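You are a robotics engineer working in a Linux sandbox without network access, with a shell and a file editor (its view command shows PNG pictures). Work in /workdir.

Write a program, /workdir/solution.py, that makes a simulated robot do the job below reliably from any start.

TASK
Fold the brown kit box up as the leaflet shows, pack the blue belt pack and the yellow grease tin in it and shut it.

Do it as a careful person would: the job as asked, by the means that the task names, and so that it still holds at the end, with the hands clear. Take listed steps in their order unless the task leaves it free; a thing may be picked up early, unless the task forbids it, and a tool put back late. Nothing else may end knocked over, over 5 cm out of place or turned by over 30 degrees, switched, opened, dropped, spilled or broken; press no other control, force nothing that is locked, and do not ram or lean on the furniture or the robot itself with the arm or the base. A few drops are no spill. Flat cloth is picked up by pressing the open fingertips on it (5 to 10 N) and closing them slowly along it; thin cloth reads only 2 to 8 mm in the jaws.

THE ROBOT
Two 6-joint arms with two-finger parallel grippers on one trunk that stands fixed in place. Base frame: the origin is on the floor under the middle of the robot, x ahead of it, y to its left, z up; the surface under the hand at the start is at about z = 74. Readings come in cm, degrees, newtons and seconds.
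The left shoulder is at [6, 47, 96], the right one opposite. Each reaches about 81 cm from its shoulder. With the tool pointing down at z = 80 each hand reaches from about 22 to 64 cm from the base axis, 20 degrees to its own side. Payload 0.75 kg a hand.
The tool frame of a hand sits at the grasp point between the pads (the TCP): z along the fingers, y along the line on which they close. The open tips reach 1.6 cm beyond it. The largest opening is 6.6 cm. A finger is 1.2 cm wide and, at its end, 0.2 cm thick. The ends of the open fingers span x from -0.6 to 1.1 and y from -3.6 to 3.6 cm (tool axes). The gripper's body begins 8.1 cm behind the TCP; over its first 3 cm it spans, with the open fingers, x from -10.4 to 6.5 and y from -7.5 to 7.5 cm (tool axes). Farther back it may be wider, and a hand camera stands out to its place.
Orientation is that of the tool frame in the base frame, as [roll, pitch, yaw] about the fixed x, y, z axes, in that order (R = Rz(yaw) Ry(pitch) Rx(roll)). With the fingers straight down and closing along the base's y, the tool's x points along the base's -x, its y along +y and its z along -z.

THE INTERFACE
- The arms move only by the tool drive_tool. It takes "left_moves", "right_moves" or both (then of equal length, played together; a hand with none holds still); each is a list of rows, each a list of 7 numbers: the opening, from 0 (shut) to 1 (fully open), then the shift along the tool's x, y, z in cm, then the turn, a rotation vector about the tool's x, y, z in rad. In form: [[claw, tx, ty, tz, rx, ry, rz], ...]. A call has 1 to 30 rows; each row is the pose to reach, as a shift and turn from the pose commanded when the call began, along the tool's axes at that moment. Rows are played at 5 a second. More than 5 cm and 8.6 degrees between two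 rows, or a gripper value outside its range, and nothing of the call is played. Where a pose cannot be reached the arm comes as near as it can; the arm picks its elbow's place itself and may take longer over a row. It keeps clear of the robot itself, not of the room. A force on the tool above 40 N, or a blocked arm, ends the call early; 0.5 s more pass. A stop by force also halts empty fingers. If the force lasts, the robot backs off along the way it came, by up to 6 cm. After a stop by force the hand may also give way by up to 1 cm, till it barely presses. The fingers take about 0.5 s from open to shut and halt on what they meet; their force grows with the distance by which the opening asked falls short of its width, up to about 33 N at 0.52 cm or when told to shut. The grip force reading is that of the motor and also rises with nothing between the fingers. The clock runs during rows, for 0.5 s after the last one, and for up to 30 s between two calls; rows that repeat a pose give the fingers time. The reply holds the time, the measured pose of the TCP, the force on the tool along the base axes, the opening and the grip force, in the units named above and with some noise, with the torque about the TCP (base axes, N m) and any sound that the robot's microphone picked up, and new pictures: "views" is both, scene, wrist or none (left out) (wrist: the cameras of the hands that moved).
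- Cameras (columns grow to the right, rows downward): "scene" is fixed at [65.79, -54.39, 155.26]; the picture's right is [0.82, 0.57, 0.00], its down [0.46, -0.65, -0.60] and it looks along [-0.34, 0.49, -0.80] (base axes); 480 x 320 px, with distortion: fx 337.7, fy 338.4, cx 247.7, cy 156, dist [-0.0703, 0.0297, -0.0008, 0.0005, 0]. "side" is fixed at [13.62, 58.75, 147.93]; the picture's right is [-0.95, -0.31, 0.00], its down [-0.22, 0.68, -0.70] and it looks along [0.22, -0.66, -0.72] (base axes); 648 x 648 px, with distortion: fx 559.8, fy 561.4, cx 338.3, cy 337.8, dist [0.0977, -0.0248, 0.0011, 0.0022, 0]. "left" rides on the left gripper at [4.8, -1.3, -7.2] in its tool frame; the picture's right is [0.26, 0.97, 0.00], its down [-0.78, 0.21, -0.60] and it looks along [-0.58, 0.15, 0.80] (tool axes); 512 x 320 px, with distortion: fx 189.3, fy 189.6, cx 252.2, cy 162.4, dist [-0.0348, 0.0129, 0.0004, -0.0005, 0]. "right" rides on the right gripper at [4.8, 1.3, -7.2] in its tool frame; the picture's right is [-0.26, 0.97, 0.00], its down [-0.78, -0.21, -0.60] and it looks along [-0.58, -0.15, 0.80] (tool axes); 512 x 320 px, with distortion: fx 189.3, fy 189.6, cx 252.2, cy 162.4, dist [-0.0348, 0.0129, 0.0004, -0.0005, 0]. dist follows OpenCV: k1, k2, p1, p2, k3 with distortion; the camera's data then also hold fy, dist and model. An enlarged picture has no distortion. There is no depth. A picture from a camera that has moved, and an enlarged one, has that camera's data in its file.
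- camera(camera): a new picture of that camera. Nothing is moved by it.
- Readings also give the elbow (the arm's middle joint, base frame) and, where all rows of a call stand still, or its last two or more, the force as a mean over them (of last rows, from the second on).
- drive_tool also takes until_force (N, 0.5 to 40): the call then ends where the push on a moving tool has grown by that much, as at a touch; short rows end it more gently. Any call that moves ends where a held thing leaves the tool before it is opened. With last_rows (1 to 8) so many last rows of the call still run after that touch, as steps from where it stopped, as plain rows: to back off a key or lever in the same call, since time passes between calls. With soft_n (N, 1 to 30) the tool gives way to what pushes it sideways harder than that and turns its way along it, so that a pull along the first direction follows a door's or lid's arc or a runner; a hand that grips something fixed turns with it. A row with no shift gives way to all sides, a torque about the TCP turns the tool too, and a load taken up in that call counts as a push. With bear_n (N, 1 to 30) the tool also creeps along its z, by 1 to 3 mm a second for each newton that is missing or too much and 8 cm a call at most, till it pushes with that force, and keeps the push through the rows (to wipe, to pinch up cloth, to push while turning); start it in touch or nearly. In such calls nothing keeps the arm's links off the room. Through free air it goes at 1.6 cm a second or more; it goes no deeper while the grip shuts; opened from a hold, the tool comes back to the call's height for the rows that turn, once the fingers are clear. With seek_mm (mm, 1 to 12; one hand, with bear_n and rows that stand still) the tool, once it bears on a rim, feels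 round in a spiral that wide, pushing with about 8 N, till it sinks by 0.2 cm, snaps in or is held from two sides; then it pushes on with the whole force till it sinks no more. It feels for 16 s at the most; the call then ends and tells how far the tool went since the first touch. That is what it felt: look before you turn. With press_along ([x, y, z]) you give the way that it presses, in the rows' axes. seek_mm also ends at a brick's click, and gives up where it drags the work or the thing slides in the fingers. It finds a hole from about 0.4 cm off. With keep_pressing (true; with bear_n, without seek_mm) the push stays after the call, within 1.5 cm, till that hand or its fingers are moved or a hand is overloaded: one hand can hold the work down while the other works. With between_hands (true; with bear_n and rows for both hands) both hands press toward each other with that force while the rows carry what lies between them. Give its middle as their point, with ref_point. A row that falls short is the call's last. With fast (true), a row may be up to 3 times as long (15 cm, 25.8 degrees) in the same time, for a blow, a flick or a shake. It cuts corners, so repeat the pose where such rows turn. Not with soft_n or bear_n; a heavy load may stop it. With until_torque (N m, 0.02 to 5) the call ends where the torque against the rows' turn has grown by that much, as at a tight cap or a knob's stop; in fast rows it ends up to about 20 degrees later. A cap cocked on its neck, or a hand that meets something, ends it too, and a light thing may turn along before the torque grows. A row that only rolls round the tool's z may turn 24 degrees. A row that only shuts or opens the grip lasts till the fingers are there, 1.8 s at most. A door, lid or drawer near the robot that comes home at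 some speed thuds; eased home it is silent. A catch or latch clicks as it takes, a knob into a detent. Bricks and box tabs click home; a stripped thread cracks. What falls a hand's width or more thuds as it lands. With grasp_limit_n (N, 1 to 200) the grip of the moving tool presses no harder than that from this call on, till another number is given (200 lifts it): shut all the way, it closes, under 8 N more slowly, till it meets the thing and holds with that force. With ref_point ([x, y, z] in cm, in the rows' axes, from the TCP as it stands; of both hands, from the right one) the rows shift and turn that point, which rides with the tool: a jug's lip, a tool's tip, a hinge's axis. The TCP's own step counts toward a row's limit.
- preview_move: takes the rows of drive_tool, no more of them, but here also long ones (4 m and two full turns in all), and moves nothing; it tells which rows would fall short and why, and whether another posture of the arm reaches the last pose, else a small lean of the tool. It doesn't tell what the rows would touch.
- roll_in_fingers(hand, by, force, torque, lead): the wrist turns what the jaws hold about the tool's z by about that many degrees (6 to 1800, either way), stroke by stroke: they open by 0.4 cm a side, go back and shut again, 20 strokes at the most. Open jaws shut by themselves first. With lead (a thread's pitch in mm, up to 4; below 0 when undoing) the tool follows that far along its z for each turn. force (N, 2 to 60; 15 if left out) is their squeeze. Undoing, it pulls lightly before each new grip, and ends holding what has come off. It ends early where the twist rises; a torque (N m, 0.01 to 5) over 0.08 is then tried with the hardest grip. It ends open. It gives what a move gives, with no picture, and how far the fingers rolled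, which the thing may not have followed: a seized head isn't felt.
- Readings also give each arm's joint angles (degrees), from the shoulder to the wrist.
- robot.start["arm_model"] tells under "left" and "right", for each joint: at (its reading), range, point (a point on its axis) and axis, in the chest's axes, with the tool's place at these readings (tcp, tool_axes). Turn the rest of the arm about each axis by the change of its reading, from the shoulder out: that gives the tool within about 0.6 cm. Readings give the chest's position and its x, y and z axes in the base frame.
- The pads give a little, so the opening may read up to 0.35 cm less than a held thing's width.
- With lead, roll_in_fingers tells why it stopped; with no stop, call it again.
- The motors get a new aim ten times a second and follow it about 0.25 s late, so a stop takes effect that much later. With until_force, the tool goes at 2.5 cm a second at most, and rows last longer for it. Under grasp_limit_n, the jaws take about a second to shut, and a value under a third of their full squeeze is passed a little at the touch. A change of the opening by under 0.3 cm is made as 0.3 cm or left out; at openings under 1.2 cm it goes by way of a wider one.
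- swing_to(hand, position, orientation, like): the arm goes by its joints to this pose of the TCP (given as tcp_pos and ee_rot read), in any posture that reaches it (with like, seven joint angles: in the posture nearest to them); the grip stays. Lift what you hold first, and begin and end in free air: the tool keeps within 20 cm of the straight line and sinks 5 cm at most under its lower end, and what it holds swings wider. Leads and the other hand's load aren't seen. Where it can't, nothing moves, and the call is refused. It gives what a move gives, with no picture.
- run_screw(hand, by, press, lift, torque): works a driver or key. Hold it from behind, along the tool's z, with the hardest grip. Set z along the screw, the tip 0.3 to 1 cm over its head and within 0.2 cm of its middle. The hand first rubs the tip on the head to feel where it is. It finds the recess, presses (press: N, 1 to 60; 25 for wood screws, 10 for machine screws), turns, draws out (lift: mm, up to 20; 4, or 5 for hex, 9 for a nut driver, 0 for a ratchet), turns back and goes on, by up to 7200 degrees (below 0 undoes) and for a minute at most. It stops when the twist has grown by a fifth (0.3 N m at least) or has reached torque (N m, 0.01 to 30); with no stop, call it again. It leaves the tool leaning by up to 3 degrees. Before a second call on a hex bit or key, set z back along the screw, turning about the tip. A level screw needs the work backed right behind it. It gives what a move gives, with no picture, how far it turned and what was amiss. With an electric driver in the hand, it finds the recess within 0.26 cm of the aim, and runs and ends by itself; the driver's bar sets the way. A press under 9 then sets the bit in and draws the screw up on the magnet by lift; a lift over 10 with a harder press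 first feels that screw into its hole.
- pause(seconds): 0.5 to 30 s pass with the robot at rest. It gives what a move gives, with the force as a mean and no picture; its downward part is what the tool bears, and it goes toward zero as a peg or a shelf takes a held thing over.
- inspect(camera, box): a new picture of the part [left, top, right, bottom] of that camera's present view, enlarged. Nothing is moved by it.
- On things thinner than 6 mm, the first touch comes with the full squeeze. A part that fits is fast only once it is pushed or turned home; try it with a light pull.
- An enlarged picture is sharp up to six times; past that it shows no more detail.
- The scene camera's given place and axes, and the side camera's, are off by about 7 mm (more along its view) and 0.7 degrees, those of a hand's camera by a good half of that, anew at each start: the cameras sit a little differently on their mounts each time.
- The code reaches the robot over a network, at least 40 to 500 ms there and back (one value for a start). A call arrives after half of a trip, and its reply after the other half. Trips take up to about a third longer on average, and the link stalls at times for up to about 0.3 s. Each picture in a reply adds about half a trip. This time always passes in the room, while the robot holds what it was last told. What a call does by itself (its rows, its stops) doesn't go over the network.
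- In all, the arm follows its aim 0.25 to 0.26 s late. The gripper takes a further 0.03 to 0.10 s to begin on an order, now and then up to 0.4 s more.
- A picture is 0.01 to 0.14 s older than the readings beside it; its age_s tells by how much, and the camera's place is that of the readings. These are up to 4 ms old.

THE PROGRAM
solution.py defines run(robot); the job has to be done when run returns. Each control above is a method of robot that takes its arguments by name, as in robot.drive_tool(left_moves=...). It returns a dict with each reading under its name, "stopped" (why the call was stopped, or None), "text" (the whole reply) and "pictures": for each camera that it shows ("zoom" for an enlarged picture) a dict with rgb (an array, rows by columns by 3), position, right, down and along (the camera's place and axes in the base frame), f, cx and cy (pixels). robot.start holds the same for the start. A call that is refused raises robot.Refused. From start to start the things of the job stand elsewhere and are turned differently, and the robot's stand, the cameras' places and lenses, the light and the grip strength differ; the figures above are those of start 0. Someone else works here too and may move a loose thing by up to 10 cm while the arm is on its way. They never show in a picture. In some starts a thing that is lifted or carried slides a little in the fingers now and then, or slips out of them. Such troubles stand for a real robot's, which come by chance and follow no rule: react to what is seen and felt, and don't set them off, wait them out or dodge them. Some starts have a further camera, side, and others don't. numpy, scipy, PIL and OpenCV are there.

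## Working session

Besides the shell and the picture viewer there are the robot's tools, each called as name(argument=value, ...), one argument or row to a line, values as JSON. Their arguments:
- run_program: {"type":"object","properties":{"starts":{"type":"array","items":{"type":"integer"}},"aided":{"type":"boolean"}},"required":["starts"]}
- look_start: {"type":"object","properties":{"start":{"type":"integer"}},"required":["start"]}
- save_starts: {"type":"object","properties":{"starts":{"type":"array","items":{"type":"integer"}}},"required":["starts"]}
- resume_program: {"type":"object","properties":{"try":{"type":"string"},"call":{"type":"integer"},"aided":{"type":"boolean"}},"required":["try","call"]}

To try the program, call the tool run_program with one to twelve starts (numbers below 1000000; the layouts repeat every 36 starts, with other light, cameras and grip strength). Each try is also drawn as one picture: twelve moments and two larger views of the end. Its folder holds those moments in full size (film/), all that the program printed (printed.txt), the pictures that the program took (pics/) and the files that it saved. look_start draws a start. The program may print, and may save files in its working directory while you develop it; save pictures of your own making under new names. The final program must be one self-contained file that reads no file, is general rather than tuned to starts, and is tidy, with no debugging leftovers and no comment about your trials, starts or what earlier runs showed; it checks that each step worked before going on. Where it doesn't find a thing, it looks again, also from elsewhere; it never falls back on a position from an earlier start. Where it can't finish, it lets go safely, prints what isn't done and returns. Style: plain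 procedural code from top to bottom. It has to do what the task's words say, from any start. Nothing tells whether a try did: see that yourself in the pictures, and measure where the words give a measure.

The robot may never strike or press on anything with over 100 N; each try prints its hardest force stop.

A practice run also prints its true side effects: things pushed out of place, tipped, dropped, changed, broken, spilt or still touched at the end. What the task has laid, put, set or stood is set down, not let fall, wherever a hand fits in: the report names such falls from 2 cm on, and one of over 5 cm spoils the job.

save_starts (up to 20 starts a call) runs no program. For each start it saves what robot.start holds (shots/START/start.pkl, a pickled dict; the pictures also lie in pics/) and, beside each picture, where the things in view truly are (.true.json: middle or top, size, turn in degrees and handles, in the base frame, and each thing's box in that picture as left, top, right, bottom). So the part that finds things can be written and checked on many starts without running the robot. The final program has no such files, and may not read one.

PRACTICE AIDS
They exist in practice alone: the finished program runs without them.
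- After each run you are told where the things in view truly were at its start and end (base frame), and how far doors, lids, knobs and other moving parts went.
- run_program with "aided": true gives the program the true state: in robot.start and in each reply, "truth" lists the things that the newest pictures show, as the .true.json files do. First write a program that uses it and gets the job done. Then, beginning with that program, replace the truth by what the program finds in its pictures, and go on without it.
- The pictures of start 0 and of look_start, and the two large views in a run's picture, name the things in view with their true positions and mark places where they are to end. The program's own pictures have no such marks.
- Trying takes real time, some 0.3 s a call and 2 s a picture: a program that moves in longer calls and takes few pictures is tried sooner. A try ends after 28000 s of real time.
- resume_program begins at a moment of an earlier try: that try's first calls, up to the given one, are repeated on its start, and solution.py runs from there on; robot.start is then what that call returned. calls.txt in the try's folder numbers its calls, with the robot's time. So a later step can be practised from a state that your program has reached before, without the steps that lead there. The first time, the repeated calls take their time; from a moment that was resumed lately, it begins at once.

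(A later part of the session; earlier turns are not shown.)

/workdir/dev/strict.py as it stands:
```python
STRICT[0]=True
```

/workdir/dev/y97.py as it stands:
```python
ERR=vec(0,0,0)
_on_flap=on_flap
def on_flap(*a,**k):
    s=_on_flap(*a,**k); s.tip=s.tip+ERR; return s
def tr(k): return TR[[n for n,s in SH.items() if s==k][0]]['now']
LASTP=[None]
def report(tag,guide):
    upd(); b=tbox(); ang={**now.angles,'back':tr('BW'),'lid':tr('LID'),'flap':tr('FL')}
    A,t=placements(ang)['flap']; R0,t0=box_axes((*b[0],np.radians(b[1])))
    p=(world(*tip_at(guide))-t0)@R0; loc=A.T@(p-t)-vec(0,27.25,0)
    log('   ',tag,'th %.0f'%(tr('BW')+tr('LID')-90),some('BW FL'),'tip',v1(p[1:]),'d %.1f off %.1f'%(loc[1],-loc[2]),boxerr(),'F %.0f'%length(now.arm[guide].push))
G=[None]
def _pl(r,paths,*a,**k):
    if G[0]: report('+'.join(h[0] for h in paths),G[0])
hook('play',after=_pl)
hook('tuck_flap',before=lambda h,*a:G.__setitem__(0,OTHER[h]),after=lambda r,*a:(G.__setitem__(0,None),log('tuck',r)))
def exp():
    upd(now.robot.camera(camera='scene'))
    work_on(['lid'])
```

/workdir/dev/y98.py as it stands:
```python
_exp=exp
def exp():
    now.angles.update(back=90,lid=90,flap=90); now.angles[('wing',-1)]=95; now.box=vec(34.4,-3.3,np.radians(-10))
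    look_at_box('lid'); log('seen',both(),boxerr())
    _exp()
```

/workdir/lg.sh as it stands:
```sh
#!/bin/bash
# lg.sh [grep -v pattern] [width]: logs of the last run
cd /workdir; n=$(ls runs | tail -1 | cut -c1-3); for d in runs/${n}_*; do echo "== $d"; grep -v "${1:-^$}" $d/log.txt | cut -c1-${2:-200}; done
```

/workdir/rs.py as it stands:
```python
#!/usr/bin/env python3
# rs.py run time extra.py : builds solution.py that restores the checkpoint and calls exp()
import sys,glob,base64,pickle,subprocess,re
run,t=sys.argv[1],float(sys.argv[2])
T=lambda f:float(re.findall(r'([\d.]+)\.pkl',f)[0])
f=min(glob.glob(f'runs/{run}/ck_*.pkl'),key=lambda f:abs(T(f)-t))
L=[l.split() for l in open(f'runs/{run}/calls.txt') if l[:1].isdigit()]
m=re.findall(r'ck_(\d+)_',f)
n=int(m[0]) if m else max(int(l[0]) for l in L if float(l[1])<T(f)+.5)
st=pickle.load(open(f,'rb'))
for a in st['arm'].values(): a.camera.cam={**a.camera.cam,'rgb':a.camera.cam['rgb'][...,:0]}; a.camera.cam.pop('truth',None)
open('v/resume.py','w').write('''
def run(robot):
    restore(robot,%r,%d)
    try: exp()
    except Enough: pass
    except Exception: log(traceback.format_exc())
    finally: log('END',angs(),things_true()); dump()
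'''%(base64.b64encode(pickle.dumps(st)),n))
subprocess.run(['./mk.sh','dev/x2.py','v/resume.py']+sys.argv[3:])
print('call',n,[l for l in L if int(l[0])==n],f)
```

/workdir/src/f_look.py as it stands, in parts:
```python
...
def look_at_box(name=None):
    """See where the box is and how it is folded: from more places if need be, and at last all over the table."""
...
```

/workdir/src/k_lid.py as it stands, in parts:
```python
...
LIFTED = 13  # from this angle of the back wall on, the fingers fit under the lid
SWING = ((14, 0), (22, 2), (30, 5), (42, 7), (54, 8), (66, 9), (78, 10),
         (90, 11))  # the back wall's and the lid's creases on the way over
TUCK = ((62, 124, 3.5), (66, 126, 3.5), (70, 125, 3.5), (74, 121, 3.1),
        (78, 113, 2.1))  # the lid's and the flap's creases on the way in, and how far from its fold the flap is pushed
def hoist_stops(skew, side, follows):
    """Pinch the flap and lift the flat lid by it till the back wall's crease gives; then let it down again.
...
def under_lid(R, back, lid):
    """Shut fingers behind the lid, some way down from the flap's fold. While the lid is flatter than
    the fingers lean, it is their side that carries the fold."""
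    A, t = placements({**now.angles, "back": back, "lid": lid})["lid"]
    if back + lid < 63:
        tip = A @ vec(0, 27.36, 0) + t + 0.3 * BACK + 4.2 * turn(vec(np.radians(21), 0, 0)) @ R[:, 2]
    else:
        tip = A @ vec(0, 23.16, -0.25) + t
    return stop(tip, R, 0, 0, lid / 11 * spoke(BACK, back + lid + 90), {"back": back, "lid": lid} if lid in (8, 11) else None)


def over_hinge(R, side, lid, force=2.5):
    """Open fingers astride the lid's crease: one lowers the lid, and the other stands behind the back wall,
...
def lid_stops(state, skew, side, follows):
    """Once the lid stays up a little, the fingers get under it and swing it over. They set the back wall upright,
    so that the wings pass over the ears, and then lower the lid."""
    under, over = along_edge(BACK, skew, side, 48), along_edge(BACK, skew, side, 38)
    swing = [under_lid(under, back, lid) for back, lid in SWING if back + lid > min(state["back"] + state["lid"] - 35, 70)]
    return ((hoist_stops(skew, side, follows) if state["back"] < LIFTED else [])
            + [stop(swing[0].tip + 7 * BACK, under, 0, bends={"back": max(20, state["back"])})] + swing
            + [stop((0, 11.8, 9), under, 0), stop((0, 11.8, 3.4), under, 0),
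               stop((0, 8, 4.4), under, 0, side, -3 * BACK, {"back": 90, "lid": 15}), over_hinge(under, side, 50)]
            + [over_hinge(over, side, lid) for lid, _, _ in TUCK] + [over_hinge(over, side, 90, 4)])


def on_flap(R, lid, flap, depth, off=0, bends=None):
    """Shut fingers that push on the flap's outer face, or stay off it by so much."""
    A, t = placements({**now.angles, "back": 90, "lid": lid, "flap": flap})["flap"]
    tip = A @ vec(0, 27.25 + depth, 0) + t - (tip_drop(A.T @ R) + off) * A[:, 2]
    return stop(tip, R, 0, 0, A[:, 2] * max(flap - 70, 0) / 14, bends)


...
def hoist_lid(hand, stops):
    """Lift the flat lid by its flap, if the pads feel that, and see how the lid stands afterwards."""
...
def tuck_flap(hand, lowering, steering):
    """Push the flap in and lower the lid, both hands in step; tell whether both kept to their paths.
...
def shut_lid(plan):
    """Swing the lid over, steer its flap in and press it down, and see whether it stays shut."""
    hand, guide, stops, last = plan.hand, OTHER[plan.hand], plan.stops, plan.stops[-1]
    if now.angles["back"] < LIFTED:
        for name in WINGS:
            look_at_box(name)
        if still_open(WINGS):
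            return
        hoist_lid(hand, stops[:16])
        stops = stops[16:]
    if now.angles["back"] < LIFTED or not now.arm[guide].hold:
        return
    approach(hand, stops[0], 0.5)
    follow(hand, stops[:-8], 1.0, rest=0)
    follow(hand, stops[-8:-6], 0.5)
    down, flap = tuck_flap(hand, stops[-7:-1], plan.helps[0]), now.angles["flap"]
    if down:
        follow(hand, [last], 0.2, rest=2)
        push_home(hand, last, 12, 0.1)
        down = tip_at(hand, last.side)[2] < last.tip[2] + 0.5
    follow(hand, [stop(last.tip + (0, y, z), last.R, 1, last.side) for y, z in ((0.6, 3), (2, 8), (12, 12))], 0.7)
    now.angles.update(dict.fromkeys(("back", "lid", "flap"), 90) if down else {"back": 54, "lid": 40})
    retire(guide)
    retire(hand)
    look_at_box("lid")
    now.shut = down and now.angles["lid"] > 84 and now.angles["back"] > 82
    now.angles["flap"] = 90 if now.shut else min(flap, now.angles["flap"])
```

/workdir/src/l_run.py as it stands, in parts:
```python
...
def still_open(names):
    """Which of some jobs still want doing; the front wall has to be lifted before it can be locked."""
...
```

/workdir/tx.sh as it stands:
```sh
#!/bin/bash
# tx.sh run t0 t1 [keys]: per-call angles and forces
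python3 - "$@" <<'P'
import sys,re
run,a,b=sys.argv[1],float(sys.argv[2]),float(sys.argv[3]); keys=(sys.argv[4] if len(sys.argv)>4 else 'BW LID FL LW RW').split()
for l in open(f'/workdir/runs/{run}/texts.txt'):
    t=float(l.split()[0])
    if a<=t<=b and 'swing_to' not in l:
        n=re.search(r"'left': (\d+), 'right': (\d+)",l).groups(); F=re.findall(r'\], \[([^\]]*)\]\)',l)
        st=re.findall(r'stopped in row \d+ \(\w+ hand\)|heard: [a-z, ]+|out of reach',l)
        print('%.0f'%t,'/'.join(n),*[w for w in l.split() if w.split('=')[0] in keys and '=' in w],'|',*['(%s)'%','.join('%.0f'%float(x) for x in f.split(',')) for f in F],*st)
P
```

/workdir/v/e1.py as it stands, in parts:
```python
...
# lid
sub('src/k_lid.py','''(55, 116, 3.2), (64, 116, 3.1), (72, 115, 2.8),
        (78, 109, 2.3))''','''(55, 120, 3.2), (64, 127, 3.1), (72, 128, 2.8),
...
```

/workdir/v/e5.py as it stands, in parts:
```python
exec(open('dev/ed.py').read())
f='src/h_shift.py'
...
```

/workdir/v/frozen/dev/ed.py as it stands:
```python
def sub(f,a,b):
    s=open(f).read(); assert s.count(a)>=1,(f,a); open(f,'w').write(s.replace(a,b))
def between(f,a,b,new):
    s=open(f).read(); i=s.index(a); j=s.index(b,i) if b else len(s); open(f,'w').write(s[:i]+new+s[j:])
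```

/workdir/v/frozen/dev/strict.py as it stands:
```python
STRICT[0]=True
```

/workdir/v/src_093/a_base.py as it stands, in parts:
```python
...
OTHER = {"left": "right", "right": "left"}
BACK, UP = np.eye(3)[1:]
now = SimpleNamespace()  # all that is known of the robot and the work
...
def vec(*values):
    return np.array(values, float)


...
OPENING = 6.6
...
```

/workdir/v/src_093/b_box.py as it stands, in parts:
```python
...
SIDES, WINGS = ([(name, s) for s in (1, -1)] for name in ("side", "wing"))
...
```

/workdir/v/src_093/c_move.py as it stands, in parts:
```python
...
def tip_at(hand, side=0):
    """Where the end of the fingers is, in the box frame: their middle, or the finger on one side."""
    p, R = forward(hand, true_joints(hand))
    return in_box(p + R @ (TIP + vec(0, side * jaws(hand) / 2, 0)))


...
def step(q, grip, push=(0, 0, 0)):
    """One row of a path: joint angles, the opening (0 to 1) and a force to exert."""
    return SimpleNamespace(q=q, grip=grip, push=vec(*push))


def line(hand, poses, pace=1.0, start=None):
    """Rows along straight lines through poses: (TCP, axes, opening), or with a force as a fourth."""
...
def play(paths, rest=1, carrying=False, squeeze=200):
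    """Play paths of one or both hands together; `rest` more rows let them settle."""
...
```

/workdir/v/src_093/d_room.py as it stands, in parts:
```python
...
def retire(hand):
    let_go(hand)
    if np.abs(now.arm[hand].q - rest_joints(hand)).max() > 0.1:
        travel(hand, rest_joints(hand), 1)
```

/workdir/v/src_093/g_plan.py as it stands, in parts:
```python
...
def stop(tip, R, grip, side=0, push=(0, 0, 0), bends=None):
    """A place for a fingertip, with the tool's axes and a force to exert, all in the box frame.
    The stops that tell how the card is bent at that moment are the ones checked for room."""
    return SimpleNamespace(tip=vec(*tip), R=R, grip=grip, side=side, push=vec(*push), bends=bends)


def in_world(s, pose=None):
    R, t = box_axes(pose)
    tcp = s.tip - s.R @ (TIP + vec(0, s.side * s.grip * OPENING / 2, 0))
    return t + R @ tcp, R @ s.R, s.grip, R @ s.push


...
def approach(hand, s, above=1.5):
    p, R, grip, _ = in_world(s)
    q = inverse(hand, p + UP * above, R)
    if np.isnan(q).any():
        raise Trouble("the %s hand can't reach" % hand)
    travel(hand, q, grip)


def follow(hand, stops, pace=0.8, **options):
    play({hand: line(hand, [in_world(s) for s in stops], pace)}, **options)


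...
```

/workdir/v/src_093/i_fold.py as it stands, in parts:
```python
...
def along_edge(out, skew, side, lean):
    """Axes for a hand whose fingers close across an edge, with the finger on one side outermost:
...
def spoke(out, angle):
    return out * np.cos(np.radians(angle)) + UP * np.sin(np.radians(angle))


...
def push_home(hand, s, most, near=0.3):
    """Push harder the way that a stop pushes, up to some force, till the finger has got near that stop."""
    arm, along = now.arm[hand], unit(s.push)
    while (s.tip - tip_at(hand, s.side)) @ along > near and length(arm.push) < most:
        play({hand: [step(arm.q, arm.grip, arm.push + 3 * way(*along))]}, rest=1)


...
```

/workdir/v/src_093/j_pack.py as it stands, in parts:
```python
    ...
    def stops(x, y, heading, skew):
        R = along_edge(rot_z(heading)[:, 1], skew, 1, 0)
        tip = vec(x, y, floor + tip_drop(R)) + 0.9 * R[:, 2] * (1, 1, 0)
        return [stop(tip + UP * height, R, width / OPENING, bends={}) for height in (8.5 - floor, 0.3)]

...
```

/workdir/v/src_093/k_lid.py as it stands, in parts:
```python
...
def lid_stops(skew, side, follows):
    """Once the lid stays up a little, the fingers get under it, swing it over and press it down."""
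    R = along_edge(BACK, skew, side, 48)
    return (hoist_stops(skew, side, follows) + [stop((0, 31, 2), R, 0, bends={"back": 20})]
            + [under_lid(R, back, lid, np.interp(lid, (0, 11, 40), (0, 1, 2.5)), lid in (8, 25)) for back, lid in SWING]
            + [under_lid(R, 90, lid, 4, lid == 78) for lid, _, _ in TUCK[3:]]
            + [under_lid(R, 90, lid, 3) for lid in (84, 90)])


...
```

```bash
cd /workdir; ./lg.sh '^$' 170 | head -50; ./tx.sh $(ls runs | tail -1) 1440 1480 "BW LID FL LB RB"; grep -n "CARRY\|seen" runs/093_start83/log.txt runs/093_start54/log.txt | cut -c1-230
```

```text
== runs/099_start63
 1435 PLAN lid r 0.4 (0,32.2) (-0,-0.7) 0 hold (0,-6.9) (0.2,0.7)
 1469     l th -11 BW=63 FL=62 tip (-2.9,7.9) d 5.1 off -18.6 (39,0,195) e(2.2,-7.7,0.8) F 0
 1471     l th -11 BW=63 FL=65 tip (-4,14.9) d 11.2 off -13.4 (39,0,195) e(2.2,-7.7,0.8) F 0
 1473     r th -14 BW=58 FL=65 tip (-3.5,15) d 11.2 off -14.0 (39,0,195) e(2.3,-8.2,0.8) F 0
 1477     l th -14 BW=58 FL=65 tip (2.8,8.9) d 2.5 off -14.7 (39,0,195) e(2.3,-8.3,0.8) F 3
 1478     r+l th -14 BW=58 FL=65 tip (3.7,8.9) d 1.8 off -14.1 (39,0,195) e(2.3,-8.3,-0.2) F 4
 1480     r+l th -15 BW=57 FL=65 tip (3.8,7.9) d 1.2 off -14.9 (39,0,195) e(2.3,-8.4,0.8) F 4
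 1481     r+l th -15 BW=57 FL=65 tip (3.7,7) d 0.6 off -15.7 (39,0,195) e(2.3,-8.4,0.8) F 4
 1483     r+l th -15 BW=57 FL=65 tip (3.2,6.4) d 0.6 off -16.5 (39,0,195) e(2.3,-8.4,0.8) F 4
 1484     r+l th -16 BW=56 FL=65 tip (2.5,6.5) d 1.3 off -16.9 (39,0,195) e(2.3,-8.4,0.8) F 3
 1487     l th -16 BW=56 FL=65 tip (-2.8,9.2) d 7.0 off -18.3 (39,0,195) e(2.3,-8.4,0.8) F 0
 1487 tuck True
 1508 FAILED lid LS=90/90 RS=90/90 LF=0/90 RF=90/90 LB=91/100 RB=91/92 FW=90/90 WT=94/90 IW=86/90 BW=42/44 LID=16/9 LW=88/81 RW=95/97 FL=65/60 (36,9,195) e(-0.4,-0.1,1.1)
 1508 END LS=90 RS=90 RF=90 LB=91 RB=91 FW=90 WT=94 IW=86 BW=42 LID=16 LW=88 RW=95 FL=65 [([33.3, 7.0, 75.3], 103.0, 0), ([39.6, 8.3, 75.3], -61.0, 0)]
1440 0/7 LB=90 RB=90 BW=23 FL=62 | (0,-0,-5) (5,2,2)
1441 1/0 LB=90 RB=90 BW=23 FL=62 | (4,-3,-4) (4,2,1)
1442 4/0 LB=90 RB=90 BW=22 FL=62 | (-4,2,9) (4,2,2)
1444 5/0 LB=90 RB=90 BW=22 FL=62 | (-0,3,17) (3,4,0)
1447 0/10 LB=90 RB=90 BW=22 FL=62 | (-0,1,17) (-5,-4,-0)
1450 0/9 LB=90 RB=90 BW=22 FL=62 | (-1,2,16) (-7,-1,3)
1457 0/30 LB=90 RB=90 BW=66 LID=8 FL=62 | (-2,2,18) (-1,-2,-4)
1462 0/23 LB=90 RB=90 BW=54 LID=21 FL=62 | (-1,2,18) (-5,-3,3)
1466 0/16 LB=96 RB=96 BW=91 LID=16 FL=62 | (-7,12,23) (1,-13,-2)
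1469 12/0 LB=91 RB=91 BW=63 LID=16 FL=62 | (5,-4,-4) (-1,-1,-3)
1471 9/0 LB=91 RB=91 BW=63 LID=16 FL=65 | (-0,-0,-4) (-2,-1,-1)
1473 0/6 LB=91 RB=91 BW=58 LID=18 FL=65 | (0,-1,-4) (-0,-1,-3)
1477 17/0 LB=91 RB=91 BW=58 LID=18 FL=65 | (-4,3,1) (-0,-0,-3)
1478 3/3 LB=91 RB=91 BW=58 LID=18 FL=65 | (-4,5,1) (-1,-1,-3)
1480 4/4 LB=91 RB=91 BW=57 LID=18 FL=65 | (1,-0,2) (-5,-5,3)
runs/093_start83/log.txt:5:  196   seen r ([51.6, -0.9, 75.0], -88.0, 0) belt pack [51.93 -1.47 91.54] [ 19.65 -18.7   76.17]
runs/093_start83/log.txt:6:  209 CARRY belt pack r 1.2 False [51.93 -1.47 91.54] [([46.6, -8.9, 75.0], -93.0, 0), ([54.1, 21.7, 75.0], -114.0, 0)]
runs/093_start83/log.txt:7:  233   seen r ([46.6, -8.9, 75.0], -93.0, 0) belt pack [46.89 -9.3  86.21] [ 12.72 -24.92  70.83]
runs/093_start83/log.txt:8:  233 CARRY belt pack r 1.1 False [46.89 -9.3  86.21] [([46.6, -8.9, 75.0], -93.0, 0), ([54.1, 21.7, 75.0], -114.0, 0)]
runs/093_start83/log.txt:9:  240   seen r ([46.6, -8.9, 75.0], -93.0, 0) belt pack [46.9  -9.21 86.38] [ 12.75 -24.83  71.  ]
runs/093_start83/log.txt:10:  260 CARRY belt pack r 0.3 True [ 54. -24.  45.] [([53.7, -23.6, 75.0], -134.0, 0), ([54.1, 21.7, 75.0], -114.0, 0)]
runs/093_start83/log.txt:11:  268   seen l ([54.1, 21.7, 75.0], -114.0, 0) grease tin [54.56 21.49 22.04] [28.28  2.75  6.66]
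runs/093_start83/log.txt:12:  290 CARRY grease tin l 1.6 True [56. -0.  0.] [([53.7, -23.6, 75.0], -134.0, 0), ([55.8, 0.7, 75.0], 157.0, 0)]
runs/093_start83/log.txt:58: 1053   seen r ([53.7, -23.6, 75.0], -134.0, 0) belt pack [ 53.87 -24.02  45.38] [  1.18 -15.56  16.87]
runs/093_start83/log.txt:59: 1075 CARRY belt pack r 1.1 True [ 42.05 -12.28 118.51] [([41.9, -12.0, 75.3], -61.0, 0), ([55.8, 0.7, 75.0], 157.0, 0)]
runs/093_start83/log.txt:60: 1077   seen r ([41.9, -12.0, 75.3], -61.0, 0) belt pack [ 41.92 -11.95 118.68] [-3.55  0.75 90.18]
runs/093_start83/log.txt:64: 1103   seen r ([55.8, 0.7, 75.0], 157.0, 0) grease tin [56.07  0.05 57.95] [20.32  1.88 46.57]
runs/093_start83/log.txt:65: 1125 CARRY grease tin r 1.6 True [ 39.97  -4.7  101.38] [([32.8, -6.0, 75.3], -78.0, 0), ([39.8, -4.0, 75.3], 98.0, 0)]
runs/093_start83/log.txt:66: 1128   seen r ([39.8, -4.0, 75.3], 98.0, 0) grease tin [40.32 -4.68  7.7 ] [ 3.95  0.34 -3.68]
runs/093_start54/log.txt:43: 1021   seen r ([56.7, -14.9, 75.0], 176.0, 0) belt pack [ 56.65 -14.23 176.37] [ 15.65  -4.31 181.82]
runs/093_start54/log.txt:44: 1051 CARRY belt pack r 1.7 True [45.1  -8.4  84.55] [([45.2, -9.3, 75.3], -96.0, 0), ([66.3, 4.0, 75.0], -151.0, 0)]
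runs/093_start54/log.txt:45: 1053   seen r ([45.2, -9.3, 75.3], -96.0, 0) belt pack [45.01 -8.97 84.51] [ 3.56 -0.18 89.96]
runs/093_start54/log.txt:47: 1116   seen l ([66.3, 4.0, 75.0], -151.0, 0) grease tin [66.85  4.98 33.01] [24.33 15.54 37.74]
runs/093_start54/log.txt:48: 1116 CARRY grease tin l 2.2 False [66.85  4.98 33.01] [([45.2, -9.3, 75.3], -96.0, 0), ([66.3, 4.0, 75.0], -151.0, 0)]
runs/093_start54/log.txt:49: 1120   seen l ([66.3, 4.0, 75.0], -151.0, 0) grease tin [66.82  4.9  27.5 ] [24.31 15.46 32.24]
```

```bash
cd /workdir; python3 - <<'P'
exec(open('dev/ed.py').read())
f='src/k_lid.py'
between(f,'            + [stop((0, 11.8, 9)','            + [over_hinge(over','''            + [stop((0, 7, 9.6), under, 1, -side, -2 * BACK, {"back": 90, "lid": 11}), over_hinge(under, side, 50)]
''')
sub(f,'''under it and swing it over. They set the back wall upright,
    so that the wings pass over the ears, and then lower the lid."""''','under it, swing it over and press it down."""')
sub(f,"    follow(hand, stops[:-8], 1.0, rest=0)\n    follow(hand, stops[-8:-6], 0.5)\n","    follow(hand, stops[:-7], 1.0, rest=0)\n    follow(hand, stops[-7:-6], 0.5)\n")
sub(f,"if lid in (8, 11) else","if lid in (8, 10) else")
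P
./rs.py 093_start63 1435 dev/y97.py dev/strict.py
```

```text
call 531 [['531', '1435.3', 's', 'camera']] runs/093_start63/ck_531_1435.pkl
```

resume_program(
  try="093_start63",
  call=531,
  aided=true,
)

```text
start 63: the program ran to its end; ended at 1533 s after 47 calls; force stops 0; side effects: none; picture: runs/100_start63/film.png
truly, at the start (base frame, cm): brown kit box middle [31.3, 17.6, 74.1], turned 56.0 degrees; blue belt pack middle [54.1, -18.8, 75.0], turned -51.0 degrees; brown kit box inside top [31.2, 17.7, 74.3], turned 56.0 degrees; yellow grease tin middle [50.7, -5.8, 75.0], turned -143.0 degrees; brown kit box right side middle [37.9, 27.4, 74.1], turned to 0.0 degrees (shut 90.0, open 0.0); brown kit box right back ear middle [29.4, 33.1, 74.1], turned to 0.0 degrees (shut 90.0, open 0.0); brown kit box left front ear middle [33.2, 2.1, 74.1], turned to -0.0 degrees (shut 90.0, open 0.0); brown kit box right front ear middle [46.4, 21.6, 74.1], turned to -0.0 degrees (shut 90.0, open 0.0); brown kit box back wall middle [22.8, 23.4, 74.1], turned to -0.0 degrees (shut 90.0, open 0.0); brown kit box front wall middle [39.9, 11.8, 74.1], turned to -0.0 degrees (shut 90.0, open 0.0); brown kit box left side middle [24.7, 7.8, 74.1], turned to 0.0 degrees (shut 90.0, open 0.0); brown kit box wall top middle [42.3, 10.2, 74.1], turned to -0.0 degrees (shut 90.0, open 0.0); brown kit box inner wall middle [44.8, 8.5, 74.1], turned to -0.0 degrees (shut 90.0, open 0.0); brown kit box right lid wing middle [20.4, 38.0, 74.1], turned to 0.0 degrees (shut 90.0, open 0.0); leaflet middle [68.1, 37.9, 87.3], turned -48.0 degrees; brown kit box lid middle [14.6, 28.9, 74.1], turned to 0.0 degrees (shut 90.0, open 0.0)
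truly, at the end (base frame, cm): brown kit box middle [38.6, -0.2, 74.1], turned -165.0 degrees; blue belt pack middle [35.3, -2.1, 75.3], turned 104.0 degrees; brown kit box inside top [38.7, -0.3, 74.3], turned -165.0 degrees; yellow grease tin middle [41.5, -0.2, 75.3], turned -59.0 degrees; brown kit box wall top middle [36.8, 6.9, 79.4], turned to 94.2 degrees (shut 90.0, open 0.0); brown kit box front wall middle [36.7, 7.3, 76.8], turned to 89.5 degrees (shut 90.0, open 0.0); brown kit box inner wall middle [36.9, 6.6, 76.8], turned to 85.0 degrees (shut 90.0, open 0.0); brown kit box lid flap middle [37.0, 6.1, 76.6], turned to 84.9 degrees (shut 90.0, open 0.0); brown kit box lid middle [38.8, -0.9, 79.1], turned to 94.9 degrees (shut 90.0, open 0.0); brown kit box right side middle [29.8, -2.5, 76.8], turned to 89.8 degrees (shut 90.0, open 0.0); brown kit box right lid wing middle [30.5, -2.8, 77.1], turned to 93.8 degrees (shut 90.0, open 0.0); brown kit box right back ear middle [34.5, -8.9, 76.8], turned to 89.5 degrees (shut 90.0, open 0.0); brown kit box left lid wing middle [47.2, 1.6, 77.1], turned to 88.1 degrees (shut 90.0, open 0.0); brown kit box left side middle [47.5, 2.2, 76.8], turned to 90.1 degrees (shut 90.0, open 0.0); brown kit box back wall middle [40.6, -7.7, 76.8], turned to 87.8 degrees (shut 90.0, open 0.0); brown kit box left back ear middle [46.5, -5.7, 76.8], turned to 89.5 degrees (shut 90.0, open 0.0)
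truly, parts that move: brown kit box right side turns from 90 (shut) to 0 (open) degrees: 0 at the start, 0 to 89.8 on the way, 89.8 at the end; brown kit box right back ear turns from 90 (shut) to 0 (open) degrees: 0 at the start, 0 to 90.2 on the way, 89.5 at the end; brown kit box left front ear turns from 90 (shut) to 0 (open) degrees: -0 at the start, -0 to -0 on the way, -0 at the end; brown kit box right front ear turns from 90 (shut) to 0 (open) degrees: -0 at the start, -0 to -0 on the way, -0 at the end; brown kit box back wall turns from 90 (shut) to 0 (open) degrees: -0 at the start, -0 to 90.5 on the way, 87.8 at the end; brown kit box front wall turns from 90 (shut) to 0 (open) degrees: -0 at the start, -0 to 90.4 on the way, 89.5 at the end; brown kit box left side turns from 90 (shut) to 0 (open) degrees: 0 at the start, 0 to 90.1 on the way, 90.1 at the end; brown kit box wall top turns from 90 (shut) to 0 (open) degrees: -0 at the start, -0 to 94.3 on the way, 94.2 at the end
```

```bash
cd /workdir; ./lg.sh '^$' 170 | head -50; ./tx.sh $(ls runs | tail -1) 1450 1475 "BW LID FL LB RB"; ./rs.py 093_start83 1256 dev/y97.py dev/y98.py dev/strict.py
```

```text
== runs/100_start63
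 1435 PLAN lid r 0.4 (0,32.2) (-0,-0.7) 0 hold (0,-6.9) (0.2,0.7)
 1466     l th 46 BW=90 FL=62 tip (-10.6,8) d 9.8 off -4.9 (39,0,195) e(0.3,-0.2,0.6) F 0
 1469     l th 46 BW=90 FL=62 tip (-11.4,14.9) d 8.5 off 2.0 (39,0,195) e(0.3,-0.3,0.6) F 0
 1470     r th 53 BW=90 FL=62 tip (-11.1,15) d 6.1 off 3.8 (39,0,195) e(0.4,-0.6,0.6) F 0
 1474     l th 60 BW=90 FL=115 tip (-6.2,8.7) d 4.1 off 1.0 (39,0,195) e(0.2,0.3,0.6) F 3
 1476     r+l th 60 BW=90 FL=127 tip (-5.4,8.6) d 4.0 off 1.0 (39,0,195) e(0.2,0.3,0.6) F 4
 1477     r+l th 62 BW=90 FL=124 tip (-5.3,7.5) d 4.6 off 0.7 (39,0,195) e(0.2,0.3,0.6) F 4
 1478     r th 62 BW=90 FL=125 tip (-5.3,7.5) d 4.6 off 0.7 (39,0,195) e(0.2,0.3,0.6) F 4
 1479     r th 62 BW=90 FL=125 tip (-5.3,7.5) d 4.6 off 0.7 (39,0,195) e(0.2,0.3,0.6) F 4
 1481     r+l th 65 BW=90 FL=123 tip (-5.6,6.8) d 4.6 off 0.8 (39,0,195) e(0.2,0.3,0.6) F 4
 1482     r th 66 BW=90 FL=123 tip (-5.6,6.7) d 4.6 off 0.8 (39,0,195) e(0.2,0.3,0.6) F 4
 1483     r th 66 BW=90 FL=122 tip (-5.6,6.6) d 4.6 off 0.7 (39,0,195) e(0.2,0.2,0.6) F 4
 1484     r+l th 68 BW=90 FL=117 tip (-6,6.2) d 4.6 off 0.7 (39,0,195) e(0.2,0.2,0.6) F 4
 1485     r th 68 BW=90 FL=116 tip (-6,6.2) d 4.6 off 0.6 (39,0,195) e(0.2,0.2,0.6) F 4
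 1486     r th 68 BW=90 FL=116 tip (-6.1,6.1) d 4.7 off 0.7 (39,0,195) e(0.2,0.2,0.6) F 4
 1490     l th 80 BW=87 FL=93 tip (-11.2,9.2) d -0.6 off 5.1 (39,0,195) e(0.4,0.3,0.6) F 0
 1492     r th 80 BW=87 FL=93 tip (-11.1,9.2) d -0.6 off 5.0 (39,0,195) e(0.6,0.2,0.6) F 0
 1494     l th 80 BW=87 FL=93 tip (-11.9,15) d -6.3 off 6.4 (39,0,195) e(0.6,0.2,0.6) F 0
 1496     r th 80 BW=87 FL=93 tip (-11.9,15.1) d -6.3 off 6.5 (39,0,195) e(0.6,0.2,0.6) F 0
 1500     l th 81 BW=87 FL=92 tip (-6.9,8.2) d -0.4 off 0.6 (39,0,195) e(0.2,0.7,1.6) F 3
 1501     r+l th 82 BW=87 FL=92 tip (-6.8,8.1) d -0.5 off 0.5 (39,0,195) e(-0.5,1.2,1.6) F 4
 1503     r+l th 84 BW=87 FL=91 tip (-6.9,7.5) d -0.5 off 0.5 (39,0,195) e(-0.5,1.4,1.6) F 4
 1504     r th 84 BW=87 FL=91 tip (-6.9,7.5) d -0.5 off 0.5 (39,0,195) e(-0.5,1.4,1.6) F 4
 1505     r th 84 BW=87 FL=91 tip (-7,7.5) d -0.5 off 0.6 (39,0,195) e(-0.5,1.5,1.6) F 4
 1506     r+l th 86 BW=87 FL=90 tip (-7,7.1) d -0.5 off 0.5 (39,0,195) e(-0.4,1.4,0.6) F 4
 1508     r+l th 89 BW=88 FL=88 tip (-7,6.4) d -0.5 off 0.5 (39,0,195) e(-0.2,1.3,-0.4) F 4
 1509     r+l th 89 BW=88 FL=88 tip (-7,6.5) d -0.8 off 0.5 (39,0,195) e(0.2,0.8,-0.4) F 3
 1512     l th 89 BW=88 FL=88 tip (-12.2,9.2) d -3.2 off 5.8 (39,0,195) e(0.3,0.8,-0.4) F 0
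 1512 tuck True
 1533 DONE lid LS=90/90 RS=90/90 LF=0/90 RF=0/90 LB=90/94 RB=90/92 FW=90/90 WT=94/90 IW=85/90 BW=88/86 LID=95/92 LW=88/80 RW=94/97 FL=85/90 (38,0,195) e(-0.4,0.3,-0.2)
 1533 END LS=90 RS=90 LB=90 RB=90 FW=90 WT=94 IW=85 BW=88 LID=95 LW=88 RW=94 FL=85 [([35.3, -2.1, 75.3], 104.0, 0), ([41.5, -0.2, 75.3], -59.0, 0)]
1457 0/30 LB=90 RB=90 BW=66 LID=8 FL=62 | (-2,1,17) (-0,-2,-5)
1461 0/17 LB=90 RB=90 BW=90 LID=12 FL=62 | (-2,2,18) (2,-1,2)
1463 0/9 LB=90 RB=90 BW=90 LID=48 FL=62 | (-2,2,18) (-4,-8,3)
1466 12/0 LB=90 RB=90 BW=90 LID=46 FL=62 | (4,-4,-4) (-3,-4,3)
1469 9/0 LB=90 RB=90 BW=90 LID=45 FL=62 | (-1,0,-5) (-4,-3,3)
1470 0/6 LB=90 RB=90 BW=90 LID=53 FL=62 | (0,-1,-4) (0,-2,-1)
1474 17/0 LB=90 RB=90 BW=90 LID=60 FL=115 | (-4,5,2) (-1,-2,-1)
call 489 [['489', '1255.9', 's', 'camera']] runs/093_start83/ck_489_1256.pkl
```

resume_program(
  try="093_start83",
  call=489,
  aided=true,
)

```text
start 83: the program ran to its end; ended at 1331 s after 32 calls; force stops 0; side effects: none; picture: runs/101_start83/film.png
truly, at the start (base frame, cm): brown kit box middle [28.1, 11.2, 74.1], turned 14.0 degrees; blue belt pack middle [51.6, -0.9, 75.0], turned -88.0 degrees; brown kit box inside top [28.1, 11.4, 74.3], turned 14.0 degrees; yellow grease tin middle [54.1, 21.7, 75.0], turned -114.0 degrees; brown kit box right lid wing middle [33.6, 33.6, 74.1], turned to 0.0 degrees (shut 90.0, open 0.0); leaflet middle [57.1, 42.6, 87.3], turned -44.0 degrees; brown kit box wall top middle [31.3, -1.7, 74.1], turned to -0.0 degrees (shut 90.0, open 0.0); brown kit box front wall middle [30.6, 1.2, 74.1], turned to -0.0 degrees (shut 90.0, open 0.0); brown kit box inner wall middle [32.1, -4.6, 74.1], turned to -0.0 degrees (shut 90.0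, open 0.0); brown kit box right back ear middle [37.1, 24.0, 74.1], turned to 0.0 degrees (shut 90.0, open 0.0); brown kit box left front ear middle [19.1, -1.6, 74.1], turned to -0.0 degrees (shut 90.0, open 0.0); brown kit box lid middle [23.3, 30.7, 74.1], turned to 0.0 degrees (shut 90.0, open 0.0); brown kit box right front ear middle [42.1, 4.1, 74.1], turned to -0.0 degrees (shut 90.0, open 0.0); brown kit box lid flap middle [21.0, 39.8, 74.1], turned to 0.0 degrees (shut 90.0, open 0.0); brown kit box left side middle [16.7, 8.3, 74.1], turned to -0.0 degrees (shut 90.0, open 0.0); brown kit box back wall middle [25.6, 21.2, 74.1], turned to -0.0 degrees (shut 90.0, open 0.0)
truly, at the end (base frame, cm): brown kit box middle [33.0, -8.6, 74.1], turned -11.0 degrees; blue belt pack middle [29.6, -7.5, 75.3], turned -102.0 degrees; brown kit box inside top [33.0, -8.5, 74.3], turned -11.0 degrees; yellow grease tin middle [36.9, -8.7, 75.3], turned 75.0 degrees; brown kit box left lid wing middle [25.8, 0.1, 85.1], turned to 87.0 degrees (shut 90.0, open 0.0); brown kit box lid middle [34.8, 0.3, 85.3], turned to 52.8 degrees (shut 90.0, open 0.0); brown kit box lid flap middle [34.1, -3.0, 93.7], turned to 31.5 degrees (shut 90.0, open 0.0); brown kit box left back ear middle [28.3, -0.3, 76.8], turned to 91.4 degrees (shut 90.0, open 0.0); brown kit box back wall middle [34.9, 0.5, 76.2], turned to 51.9 degrees (shut 90.0, open 0.0); brown kit box right lid wing middle [43.0, -3.4, 85.1], turned to 88.4 degrees (shut 90.0, open 0.0); brown kit box right back ear middle [40.6, -2.8, 76.8], turned to 91.5 degrees (shut 90.0, open 0.0); brown kit box left side middle [24.0, -6.8, 76.8], turned to 89.4 degrees (shut 90.0, open 0.0); brown kit box wall top middle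 [31.5, -15.8, 79.5], turned to 88.1 degrees (shut 90.0, open 0.0); brown kit box right side middle [42.0, -10.5, 76.8], turned to 89.2 degrees (shut 90.0, open 0.0); brown kit box front wall middle [31.5, -16.2, 76.8], turned to 89.5 degrees (shut 90.0, open 0.0); brown kit box left front ear middle [25.4, -14.6, 76.8], turned to 89.6 degrees (shut 90.0, open 0.0)
truly, parts that move: brown kit box right lid wing turns from 90 (shut) to 0 (open) degrees: 0 at the start, 0 to 89.8 on the way, 88.4 at the end; brown kit box wall top turns from 90 (shut) to 0 (open) degrees: -0 at the start, -0 to 88.8 on the way, 88.1 at the end; brown kit box front wall turns from 90 (shut) to 0 (open) degrees: -0 at the start, -0 to 89.7 on the way, 89.5 at the end; brown kit box inner wall turns from 90 (shut) to 0 (open) degrees: -0 at the start, -0 to 91.1 on the way, 91.1 at the end; brown kit box right back ear turns from 90 (shut) to 0 (open) degrees: 0 at the start, 0 to 100.3 on the way, 91.5 at the end; brown kit box left front ear turns from 90 (shut) to 0 (open) degrees: -0 at the start, -0 to 89.6 on the way, 89.6 at the end; brown kit box lid turns from 90 (shut) to 0 (open) degrees: 0 at the start, 0 to 60.5 on the way, 52.8 at the end; brown kit box right front ear turns from 90 (shut) to 0 (open) degrees: -0 at the start, -0 to -0 on the way, -0 at the end
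```

```bash
cd /workdir; ./lg.sh '^$' 170 | head -50; ./tx.sh $(ls runs | tail -1) 1275 1295 "BW LID FL LB RB"
```

```text
== runs/101_start83
 1260 seen LS=90/90 RS=89/90 LF=0/90 RF=0/90 LB=89/90 RB=88/91 FW=90/90 WT=89/90 IW=90/90 BW=55/57 LID=55/53 LW=88/95 RW=90/88 FL=31/60 (35,-2,-12) e(0.2,-0.4,-0.3)
 1260 PLAN lid l 0.4 (0,19.8) (-0,-0.7) 0 hold (0,-6.9) (-0.2,0.7)
 1289     r th 32 BW=62 FL=32 tip (-6.7,8.1) d 4.4 off -12.2 (35,-2,-12) e(1.3,4.0,-1.4) F 0
 1291     r th 32 BW=63 FL=32 tip (-7.8,15.2) d 8.4 off -6.3 (35,-2,-12) e(1.3,4.0,-1.4) F 0
 1293     l th 32 BW=62 FL=32 tip (-6.8,15.3) d 7.6 off -5.9 (35,-2,-12) e(1.5,5.0,-0.4) F 0
 1297     r th 32 BW=62 FL=32 tip (-0.8,8.8) d -0.6 off -9.0 (35,-2,-12) e(1.5,5.0,-0.4) F 3
 1299     l+r th 32 BW=62 FL=32 tip (0.2,8.9) d -1.5 off -8.5 (35,-2,-12) e(1.5,5.0,-0.4) F 4
 1300     l+r th 32 BW=62 FL=32 tip (0.6,8) d -2.2 off -9.2 (35,-2,-12) e(1.5,5.5,-0.4) F 4
 1302     l+r th 32 BW=62 FL=32 tip (0.7,7) d -2.8 off -10.0 (35,-2,-12) e(1.6,5.8,-0.4) F 4
 1303     l+r th 31 BW=61 FL=32 tip (0.5,6.6) d -2.7 off -10.5 (35,-2,-12) e(1.7,6.0,-0.4) F 4
 1304     l+r th 31 BW=61 FL=32 tip (0.1,6.7) d -2.4 off -10.6 (35,-2,-12) e(1.7,6.3,-0.4) F 3
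 1308     r th 31 BW=61 FL=32 tip (-5.1,9.4) d 3.5 off -10.6 (35,-2,-12) e(1.7,6.3,-0.4) F 0
 1308 tuck True
 1329 FAILED lid RB=92/91 BW=52/51 LW=87/86 (33,-9,-12) e(0.1,-0.5,-1.1)
 1329 END LS=89 RS=89 LB=91 RB=92 FW=90 WT=88 IW=91 BW=52 LID=53 LW=87 RW=88 FL=32 [([29.6, -7.5, 75.3], -102.0, 0), ([36.9, -8.7, 75.3], 75.0, 0)]
1277 7/0 LB=89 RB=88 BW=52 LID=53 FL=31 | (1,-2,2) (-1,-1,14)
1283 25/0 LB=96 RB=95 BW=61 LID=60 FL=31 | (1,5,13) (-1,-1,14)
1286 9/0 LB=99 RB=100 BW=62 LID=60 FL=32 | (-3,3,3) (-0,-1,2)
1289 0/12 LB=99 RB=100 BW=62 LID=60 FL=32 | (-3,3,3) (4,4,-4)
1291 0/9 LB=99 RB=100 BW=63 LID=60 FL=32 | (-2,4,4) (-1,0,-3)
1293 6/0 LB=97 RB=97 BW=62 LID=60 FL=32 | (-1,2,-1) (0,1,-3)
```

```bash
cd /workdir; python3 - <<'P'
exec(open('dev/ed.py').read())
f='src/k_lid.py'
between(f,'def over_hinge','\n\ndef on_flap','''def over_hinge(skew, side, lid, force=2.5):
    """Open fingers astride the lid's crease. One stands behind the back wall, since a push on the flap would
    slide the box away; the hand rocks round it, so that the other one lowers the lid."""
    R, corner = along_edge(BACK, skew, side, 93.5 - 0.9 * lid), 0.62 * abs(np.sin(np.radians(skew)))
    tip = vec(0, 7.95, 4.3) + corner * spoke(BACK, lid) - side * OPENING * R[:, 1]
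    return stop(tip, R, 1, -side, -force * spoke(BACK, lid), {"back": 90, "lid": lid} if lid in (50, 78) else None)


def lid_stops(state, skew, side, follows):
    """Once the lid stays up a little, the fingers get under it, swing it over and press it down. If it has sprung
    open again, its wings would catch on the ears, so then it is the back wall that they push."""
    R = along_edge(BACK, skew, side, 48)
    if state["lid"] < 42:
        swing = [under_lid(R, *angles) for angles in SWING if sum(angles) > state["back"] + state["lid"] - 40]
        swing += [stop((0, 7, 9.6), R, 1, -side, -2 * BACK)]
    else:
        swing = [stop((0, 12, 3.4), R, 0), stop((0, 8, 4.9), R, 0, 0, -3 * BACK)]
    return ((hoist_stops(skew, side, follows) if state["back"] < LIFTED else [])
            + [stop(swing[0].tip + 7 * BACK, R, 0, bends={"back": max(20, state["back"])})] + swing
            + [over_hinge(skew, side, lid) for lid in (50, *(row[0] for row in TUCK))] + [over_hinge(skew, side, 90, 4)])
''')
between(f,'def tuck_flap',None,'''def tuck_flap(hand, lowering, steering):
    """Push the flap in and lower the lid, both hands in step. Each new try pushes at another place."""
    guide, R, shift = OTHER[hand], steering[0].R, (-0.6, 0, 0.5)[len(now.failed) % 3]
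    lid, most, depth = TUCK[0]
    now.arm[guide].hold = None
    follow(guide, steering[1:5], 0.7, rest=0)
    follow(hand, lowering[:1], 0.5)
    push_home(hand, lowering[0], 8, 0.25)
    arc = [on_flap(R, lid, flap, depth + shift, 1.5 * (flap < 25)) for flap in np.linspace(20, most, 8)]
    follow(guide, arc, rest=0)
    for low, (lid, flap, depth) in zip(lowering[1:], TUCK[1:]):
        push = on_flap(R, lid, flap, depth + min(shift, 0))
        play({hand: line(hand, [in_world(low)], 0.15), guide: line(guide, [in_world(push)], 0.4)})
        push_home(hand, low, 10, 0.25)
    follow(guide, [stop(push.tip + (0, -5, 3), R, 0)], 0.5)


def shut_lid(plan):
    """Swing the lid over, steer its flap in and press it down, and see whether it stays shut."""
    hand, guide, stops, last = plan.hand, OTHER[plan.hand], plan.stops, plan.stops[-1]
    if now.angles["back"] < LIFTED:
        for name in WINGS:
            look_at_box(name)
        if still_open(WINGS):
            return
        hoist_lid(hand, stops[:16])
        stops = stops[16:]
    if now.angles["back"] < LIFTED or not now.arm[guide].hold:
        return
    approach(hand, stops[0], 0.5)
    follow(hand, stops[:-7], 1.0, rest=0)
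    follow(hand, stops[-7:-6], 0.5)
    tuck_flap(hand, stops[-6:-1], plan.helps[0])
    follow(hand, [last], 0.2, rest=2)
    push_home(hand, last, 12, 0.1)
    down, flap = tip_at(hand, last.side)[2] < last.tip[2] + 0.6, now.angles["flap"]
    follow(hand, [stop(last.tip + (0, y, z), last.R, 1, last.side) for y, z in ((0.8, 0.8), (2, 6), (12, 12))], 0.7)
    now.angles.update(dict.fromkeys(("back", "lid", "flap"), 90) if down else {"back": 54, "lid": 40})
    retire(guide)
    retire(hand)
    look_at_box("lid")
    now.shut = down and now.angles["lid"] > 84 and now.angles["back"] > 82
    now.angles["flap"] = 90 if now.shut else min(flap, now.angles["flap"])
''')
P
./rs.py 093_start63 1435 dev/y97.py dev/strict.py
```

```text
call 531 [['531', '1435.3', 's', 'camera']] runs/093_start63/ck_531_1435.pkl
```

resume_program(
  try="093_start63",
  call=531,
  aided=true,
)

```text
start 63: the program ran to its end; ended at 1506 s after 28 calls; force stops 0; side effects: none; picture: runs/102_start63/film.png
truly, at the start (base frame, cm): brown kit box middle [31.3, 17.6, 74.1], turned 56.0 degrees; blue belt pack middle [54.1, -18.8, 75.0], turned -51.0 degrees; brown kit box inside top [31.2, 17.7, 74.3], turned 56.0 degrees; yellow grease tin middle [50.7, -5.8, 75.0], turned -143.0 degrees; brown kit box right side middle [37.9, 27.4, 74.1], turned to 0.0 degrees (shut 90.0, open 0.0); brown kit box right back ear middle [29.4, 33.1, 74.1], turned to 0.0 degrees (shut 90.0, open 0.0); brown kit box left front ear middle [33.2, 2.1, 74.1], turned to -0.0 degrees (shut 90.0, open 0.0); brown kit box right front ear middle [46.4, 21.6, 74.1], turned to -0.0 degrees (shut 90.0, open 0.0); brown kit box back wall middle [22.8, 23.4, 74.1], turned to -0.0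 degrees (shut 90.0, open 0.0); brown kit box front wall middle [39.9, 11.8, 74.1], turned to -0.0 degrees (shut 90.0, open 0.0); brown kit box left side middle [24.7, 7.8, 74.1], turned to 0.0 degrees (shut 90.0, open 0.0); brown kit box wall top middle [42.3, 10.2, 74.1], turned to -0.0 degrees (shut 90.0, open 0.0); brown kit box inner wall middle [44.8, 8.5, 74.1], turned to -0.0 degrees (shut 90.0, open 0.0); brown kit box right lid wing middle [20.4, 38.0, 74.1], turned to 0.0 degrees (shut 90.0, open 0.0); leaflet middle [68.1, 37.9, 87.3], turned -48.0 degrees; brown kit box lid middle [14.6, 28.9, 74.1], turned to 0.0 degrees (shut 90.0, open 0.0)
truly, at the end (base frame, cm): brown kit box middle [39.0, 0.2, 74.1], turned -165.0 degrees; blue belt pack middle [35.7, -1.7, 75.3], turned 104.0 degrees; brown kit box inside top [39.0, 0.0, 74.3], turned -165.0 degrees; yellow grease tin middle [41.9, 0.0, 75.3], turned -60.0 degrees; brown kit box wall top middle [37.1, 7.3, 79.4], turned to 94.1 degrees (shut 90.0, open 0.0); brown kit box front wall middle [37.0, 7.6, 76.8], turned to 89.5 degrees (shut 90.0, open 0.0); brown kit box inner wall middle [37.2, 6.9, 76.8], turned to 85.1 degrees (shut 90.0, open 0.0); brown kit box lid flap middle [37.3, 6.5, 76.6], turned to 84.9 degrees (shut 90.0, open 0.0); brown kit box right lid wing middle [30.9, -2.4, 77.1], turned to 94.6 degrees (shut 90.0, open 0.0); brown kit box right side middle [30.1, -2.1, 76.8], turned to 89.8 degrees (shut 90.0, open 0.0); brown kit box lid middle [39.2, -0.5, 79.1], turned to 94.9 degrees (shut 90.0, open 0.0); brown kit box right back ear middle [34.8, -8.5, 76.8], turned to 89.5 degrees (shut 90.0, open 0.0); brown kit box left lid wing middle [47.6, 2.0, 77.1], turned to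 88.4 degrees (shut 90.0, open 0.0); brown kit box back wall middle [41.0, -7.3, 76.8], turned to 87.8 degrees (shut 90.0, open 0.0); brown kit box left side middle [47.8, 2.5, 76.8], turned to 90.1 degrees (shut 90.0, open 0.0); brown kit box left back ear middle [46.9, -5.3, 76.8], turned to 89.6 degrees (shut 90.0, open 0.0)
truly, parts that move: brown kit box right side turns from 90 (shut) to 0 (open) degrees: 0 at the start, 0 to 89.8 on the way, 89.8 at the end; brown kit box right back ear turns from 90 (shut) to 0 (open) degrees: 0 at the start, 0 to 90.3 on the way, 89.5 at the end; brown kit box left front ear turns from 90 (shut) to 0 (open) degrees: -0 at the start, -0 to -0 on the way, -0 at the end; brown kit box right front ear turns from 90 (shut) to 0 (open) degrees: -0 at the start, -0 to -0 on the way, -0 at the end; brown kit box back wall turns from 90 (shut) to 0 (open) degrees: -0 at the start, -0 to 90.5 on the way, 87.8 at the end; brown kit box front wall turns from 90 (shut) to 0 (open) degrees: -0 at the start, -0 to 90.4 on the way, 89.5 at the end; brown kit box left side turns from 90 (shut) to 0 (open) degrees: 0 at the start, 0 to 90.1 on the way, 90.1 at the end; brown kit box wall top turns from 90 (shut) to 0 (open) degrees: -0 at the start, -0 to 94.3 on the way, 94.1 at the end
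```

```bash
cd /workdir; ./lg.sh '^$' 170 | head -50; ./tx.sh $(ls runs | tail -1) 1455 1495 "BW LID FL LB RB"; ./rs.py 093_start83 1256 dev/y97.py dev/y98.py dev/strict.py
```

```text
== runs/102_start63
 1435 PLAN lid r 0.4 (0,32.2) (-0,-0.7) 0 hold (0,-6.9) (0.2,0.7)
 1468     l th 46 BW=90 FL=62 tip (-11.6,14.9) d 8.7 off 2.1 (39,1,195) e(0.3,-0.3,0.0) F 0
 1470     r th 53 BW=90 FL=62 tip (-11.2,15) d 6.3 off 3.8 (39,1,195) e(0.4,-0.7,0.0) F 0
 1474     l th 60 BW=90 FL=127 tip (-5.5,8.6) d 3.8 off 1.0 (39,1,195) e(0.1,0.3,0.0) F 4
 1476     r+l th 65 BW=88 FL=128 tip (-5.5,7.7) d 3.6 off 1.0 (39,1,195) e(0.1,0.3,0.0) F 4
 1478     r+l th 71 BW=86 FL=125 tip (-5.7,6.9) d 3.0 off 0.9 (39,1,195) e(0.1,0.3,0.0) F 4
 1480     r+l th 76 BW=87 FL=120 tip (-6.3,6.2) d 2.4 off 0.9 (39,1,195) e(-0.1,0.3,0.0) F 4
 1482     r+l th 78 BW=87 FL=109 tip (-6.9,6.3) d 1.9 off 1.0 (39,1,195) e(-0.1,0.3,0.0) F 3
 1485     l th 79 BW=87 FL=93 tip (-11.8,9.2) d -0.2 off 5.6 (39,1,195) e(-0.1,0.3,0.0) F 0
 1485 tuck None
 1506 DONE lid LS=90/90 RS=90/90 LF=0/90 RF=0/90 LB=90/94 RB=90/91 FW=90/90 WT=94/90 IW=85/90 BW=88/86 LID=95/92 LW=88/79 RW=95/97 FL=85/90 (39,1,195) e(-0.5,0.3,-0.1)
 1506 END LS=90 RS=90 LB=90 RB=90 FW=90 WT=94 IW=85 BW=88 LID=95 LW=88 RW=95 FL=85 [([35.7, -1.7, 75.3], 104.0, 0), ([41.9, 0.0, 75.3], -60.0, 0)]
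1456 0/30 LB=90 RB=90 BW=66 LID=8 FL=62 | (-1,2,17) (2,0,-3)
1460 0/17 LB=90 RB=90 BW=90 LID=13 FL=62 | (-2,2,18) (2,-1,2)
1463 0/8 LB=90 RB=90 BW=90 LID=48 FL=62 | (-2,2,18) (-4,-8,4)
1468 23/0 LB=90 RB=90 BW=90 LID=45 FL=62 | (-1,-1,-4) (-3,-4,3)
1470 0/6 LB=90 RB=90 BW=90 LID=52 FL=62 | (0,-1,-4) (1,-1,-1)
1474 19/0 LB=90 RB=90 BW=90 LID=60 FL=127 | (-6,6,2) (-0,-2,0)
1476 6/6 LB=90 RB=90 BW=88 LID=66 FL=128 | (0,1,2) (-5,-5,2)
1478 6/6 LB=90 RB=90 BW=86 LID=75 FL=125 | (1,1,1) (-5,-6,4)
1480 6/6 LB=90 RB=89 BW=87 LID=80 FL=120 | (1,0,2) (-1,-4,3)
1482 6/6 LB=90 RB=89 BW=87 LID=82 FL=109 | (3,-1,-5) (-5,-8,3)
1485 13/0 LB=90 RB=89 BW=87 LID=82 FL=93 | (4,-3,-4) (-5,-6,3)
1488 0/13 LB=90 RB=90 BW=88 LID=95 FL=85 | (4,-2,-3) (-5,-8,5)
1495 0/28 LB=90 RB=90 BW=88 LID=95 FL=85 | (4,-3,-2) (8,5,-0)
call 489 [['489', '1255.9', 's', 'camera']] runs/093_start83/ck_489_1256.pkl
```

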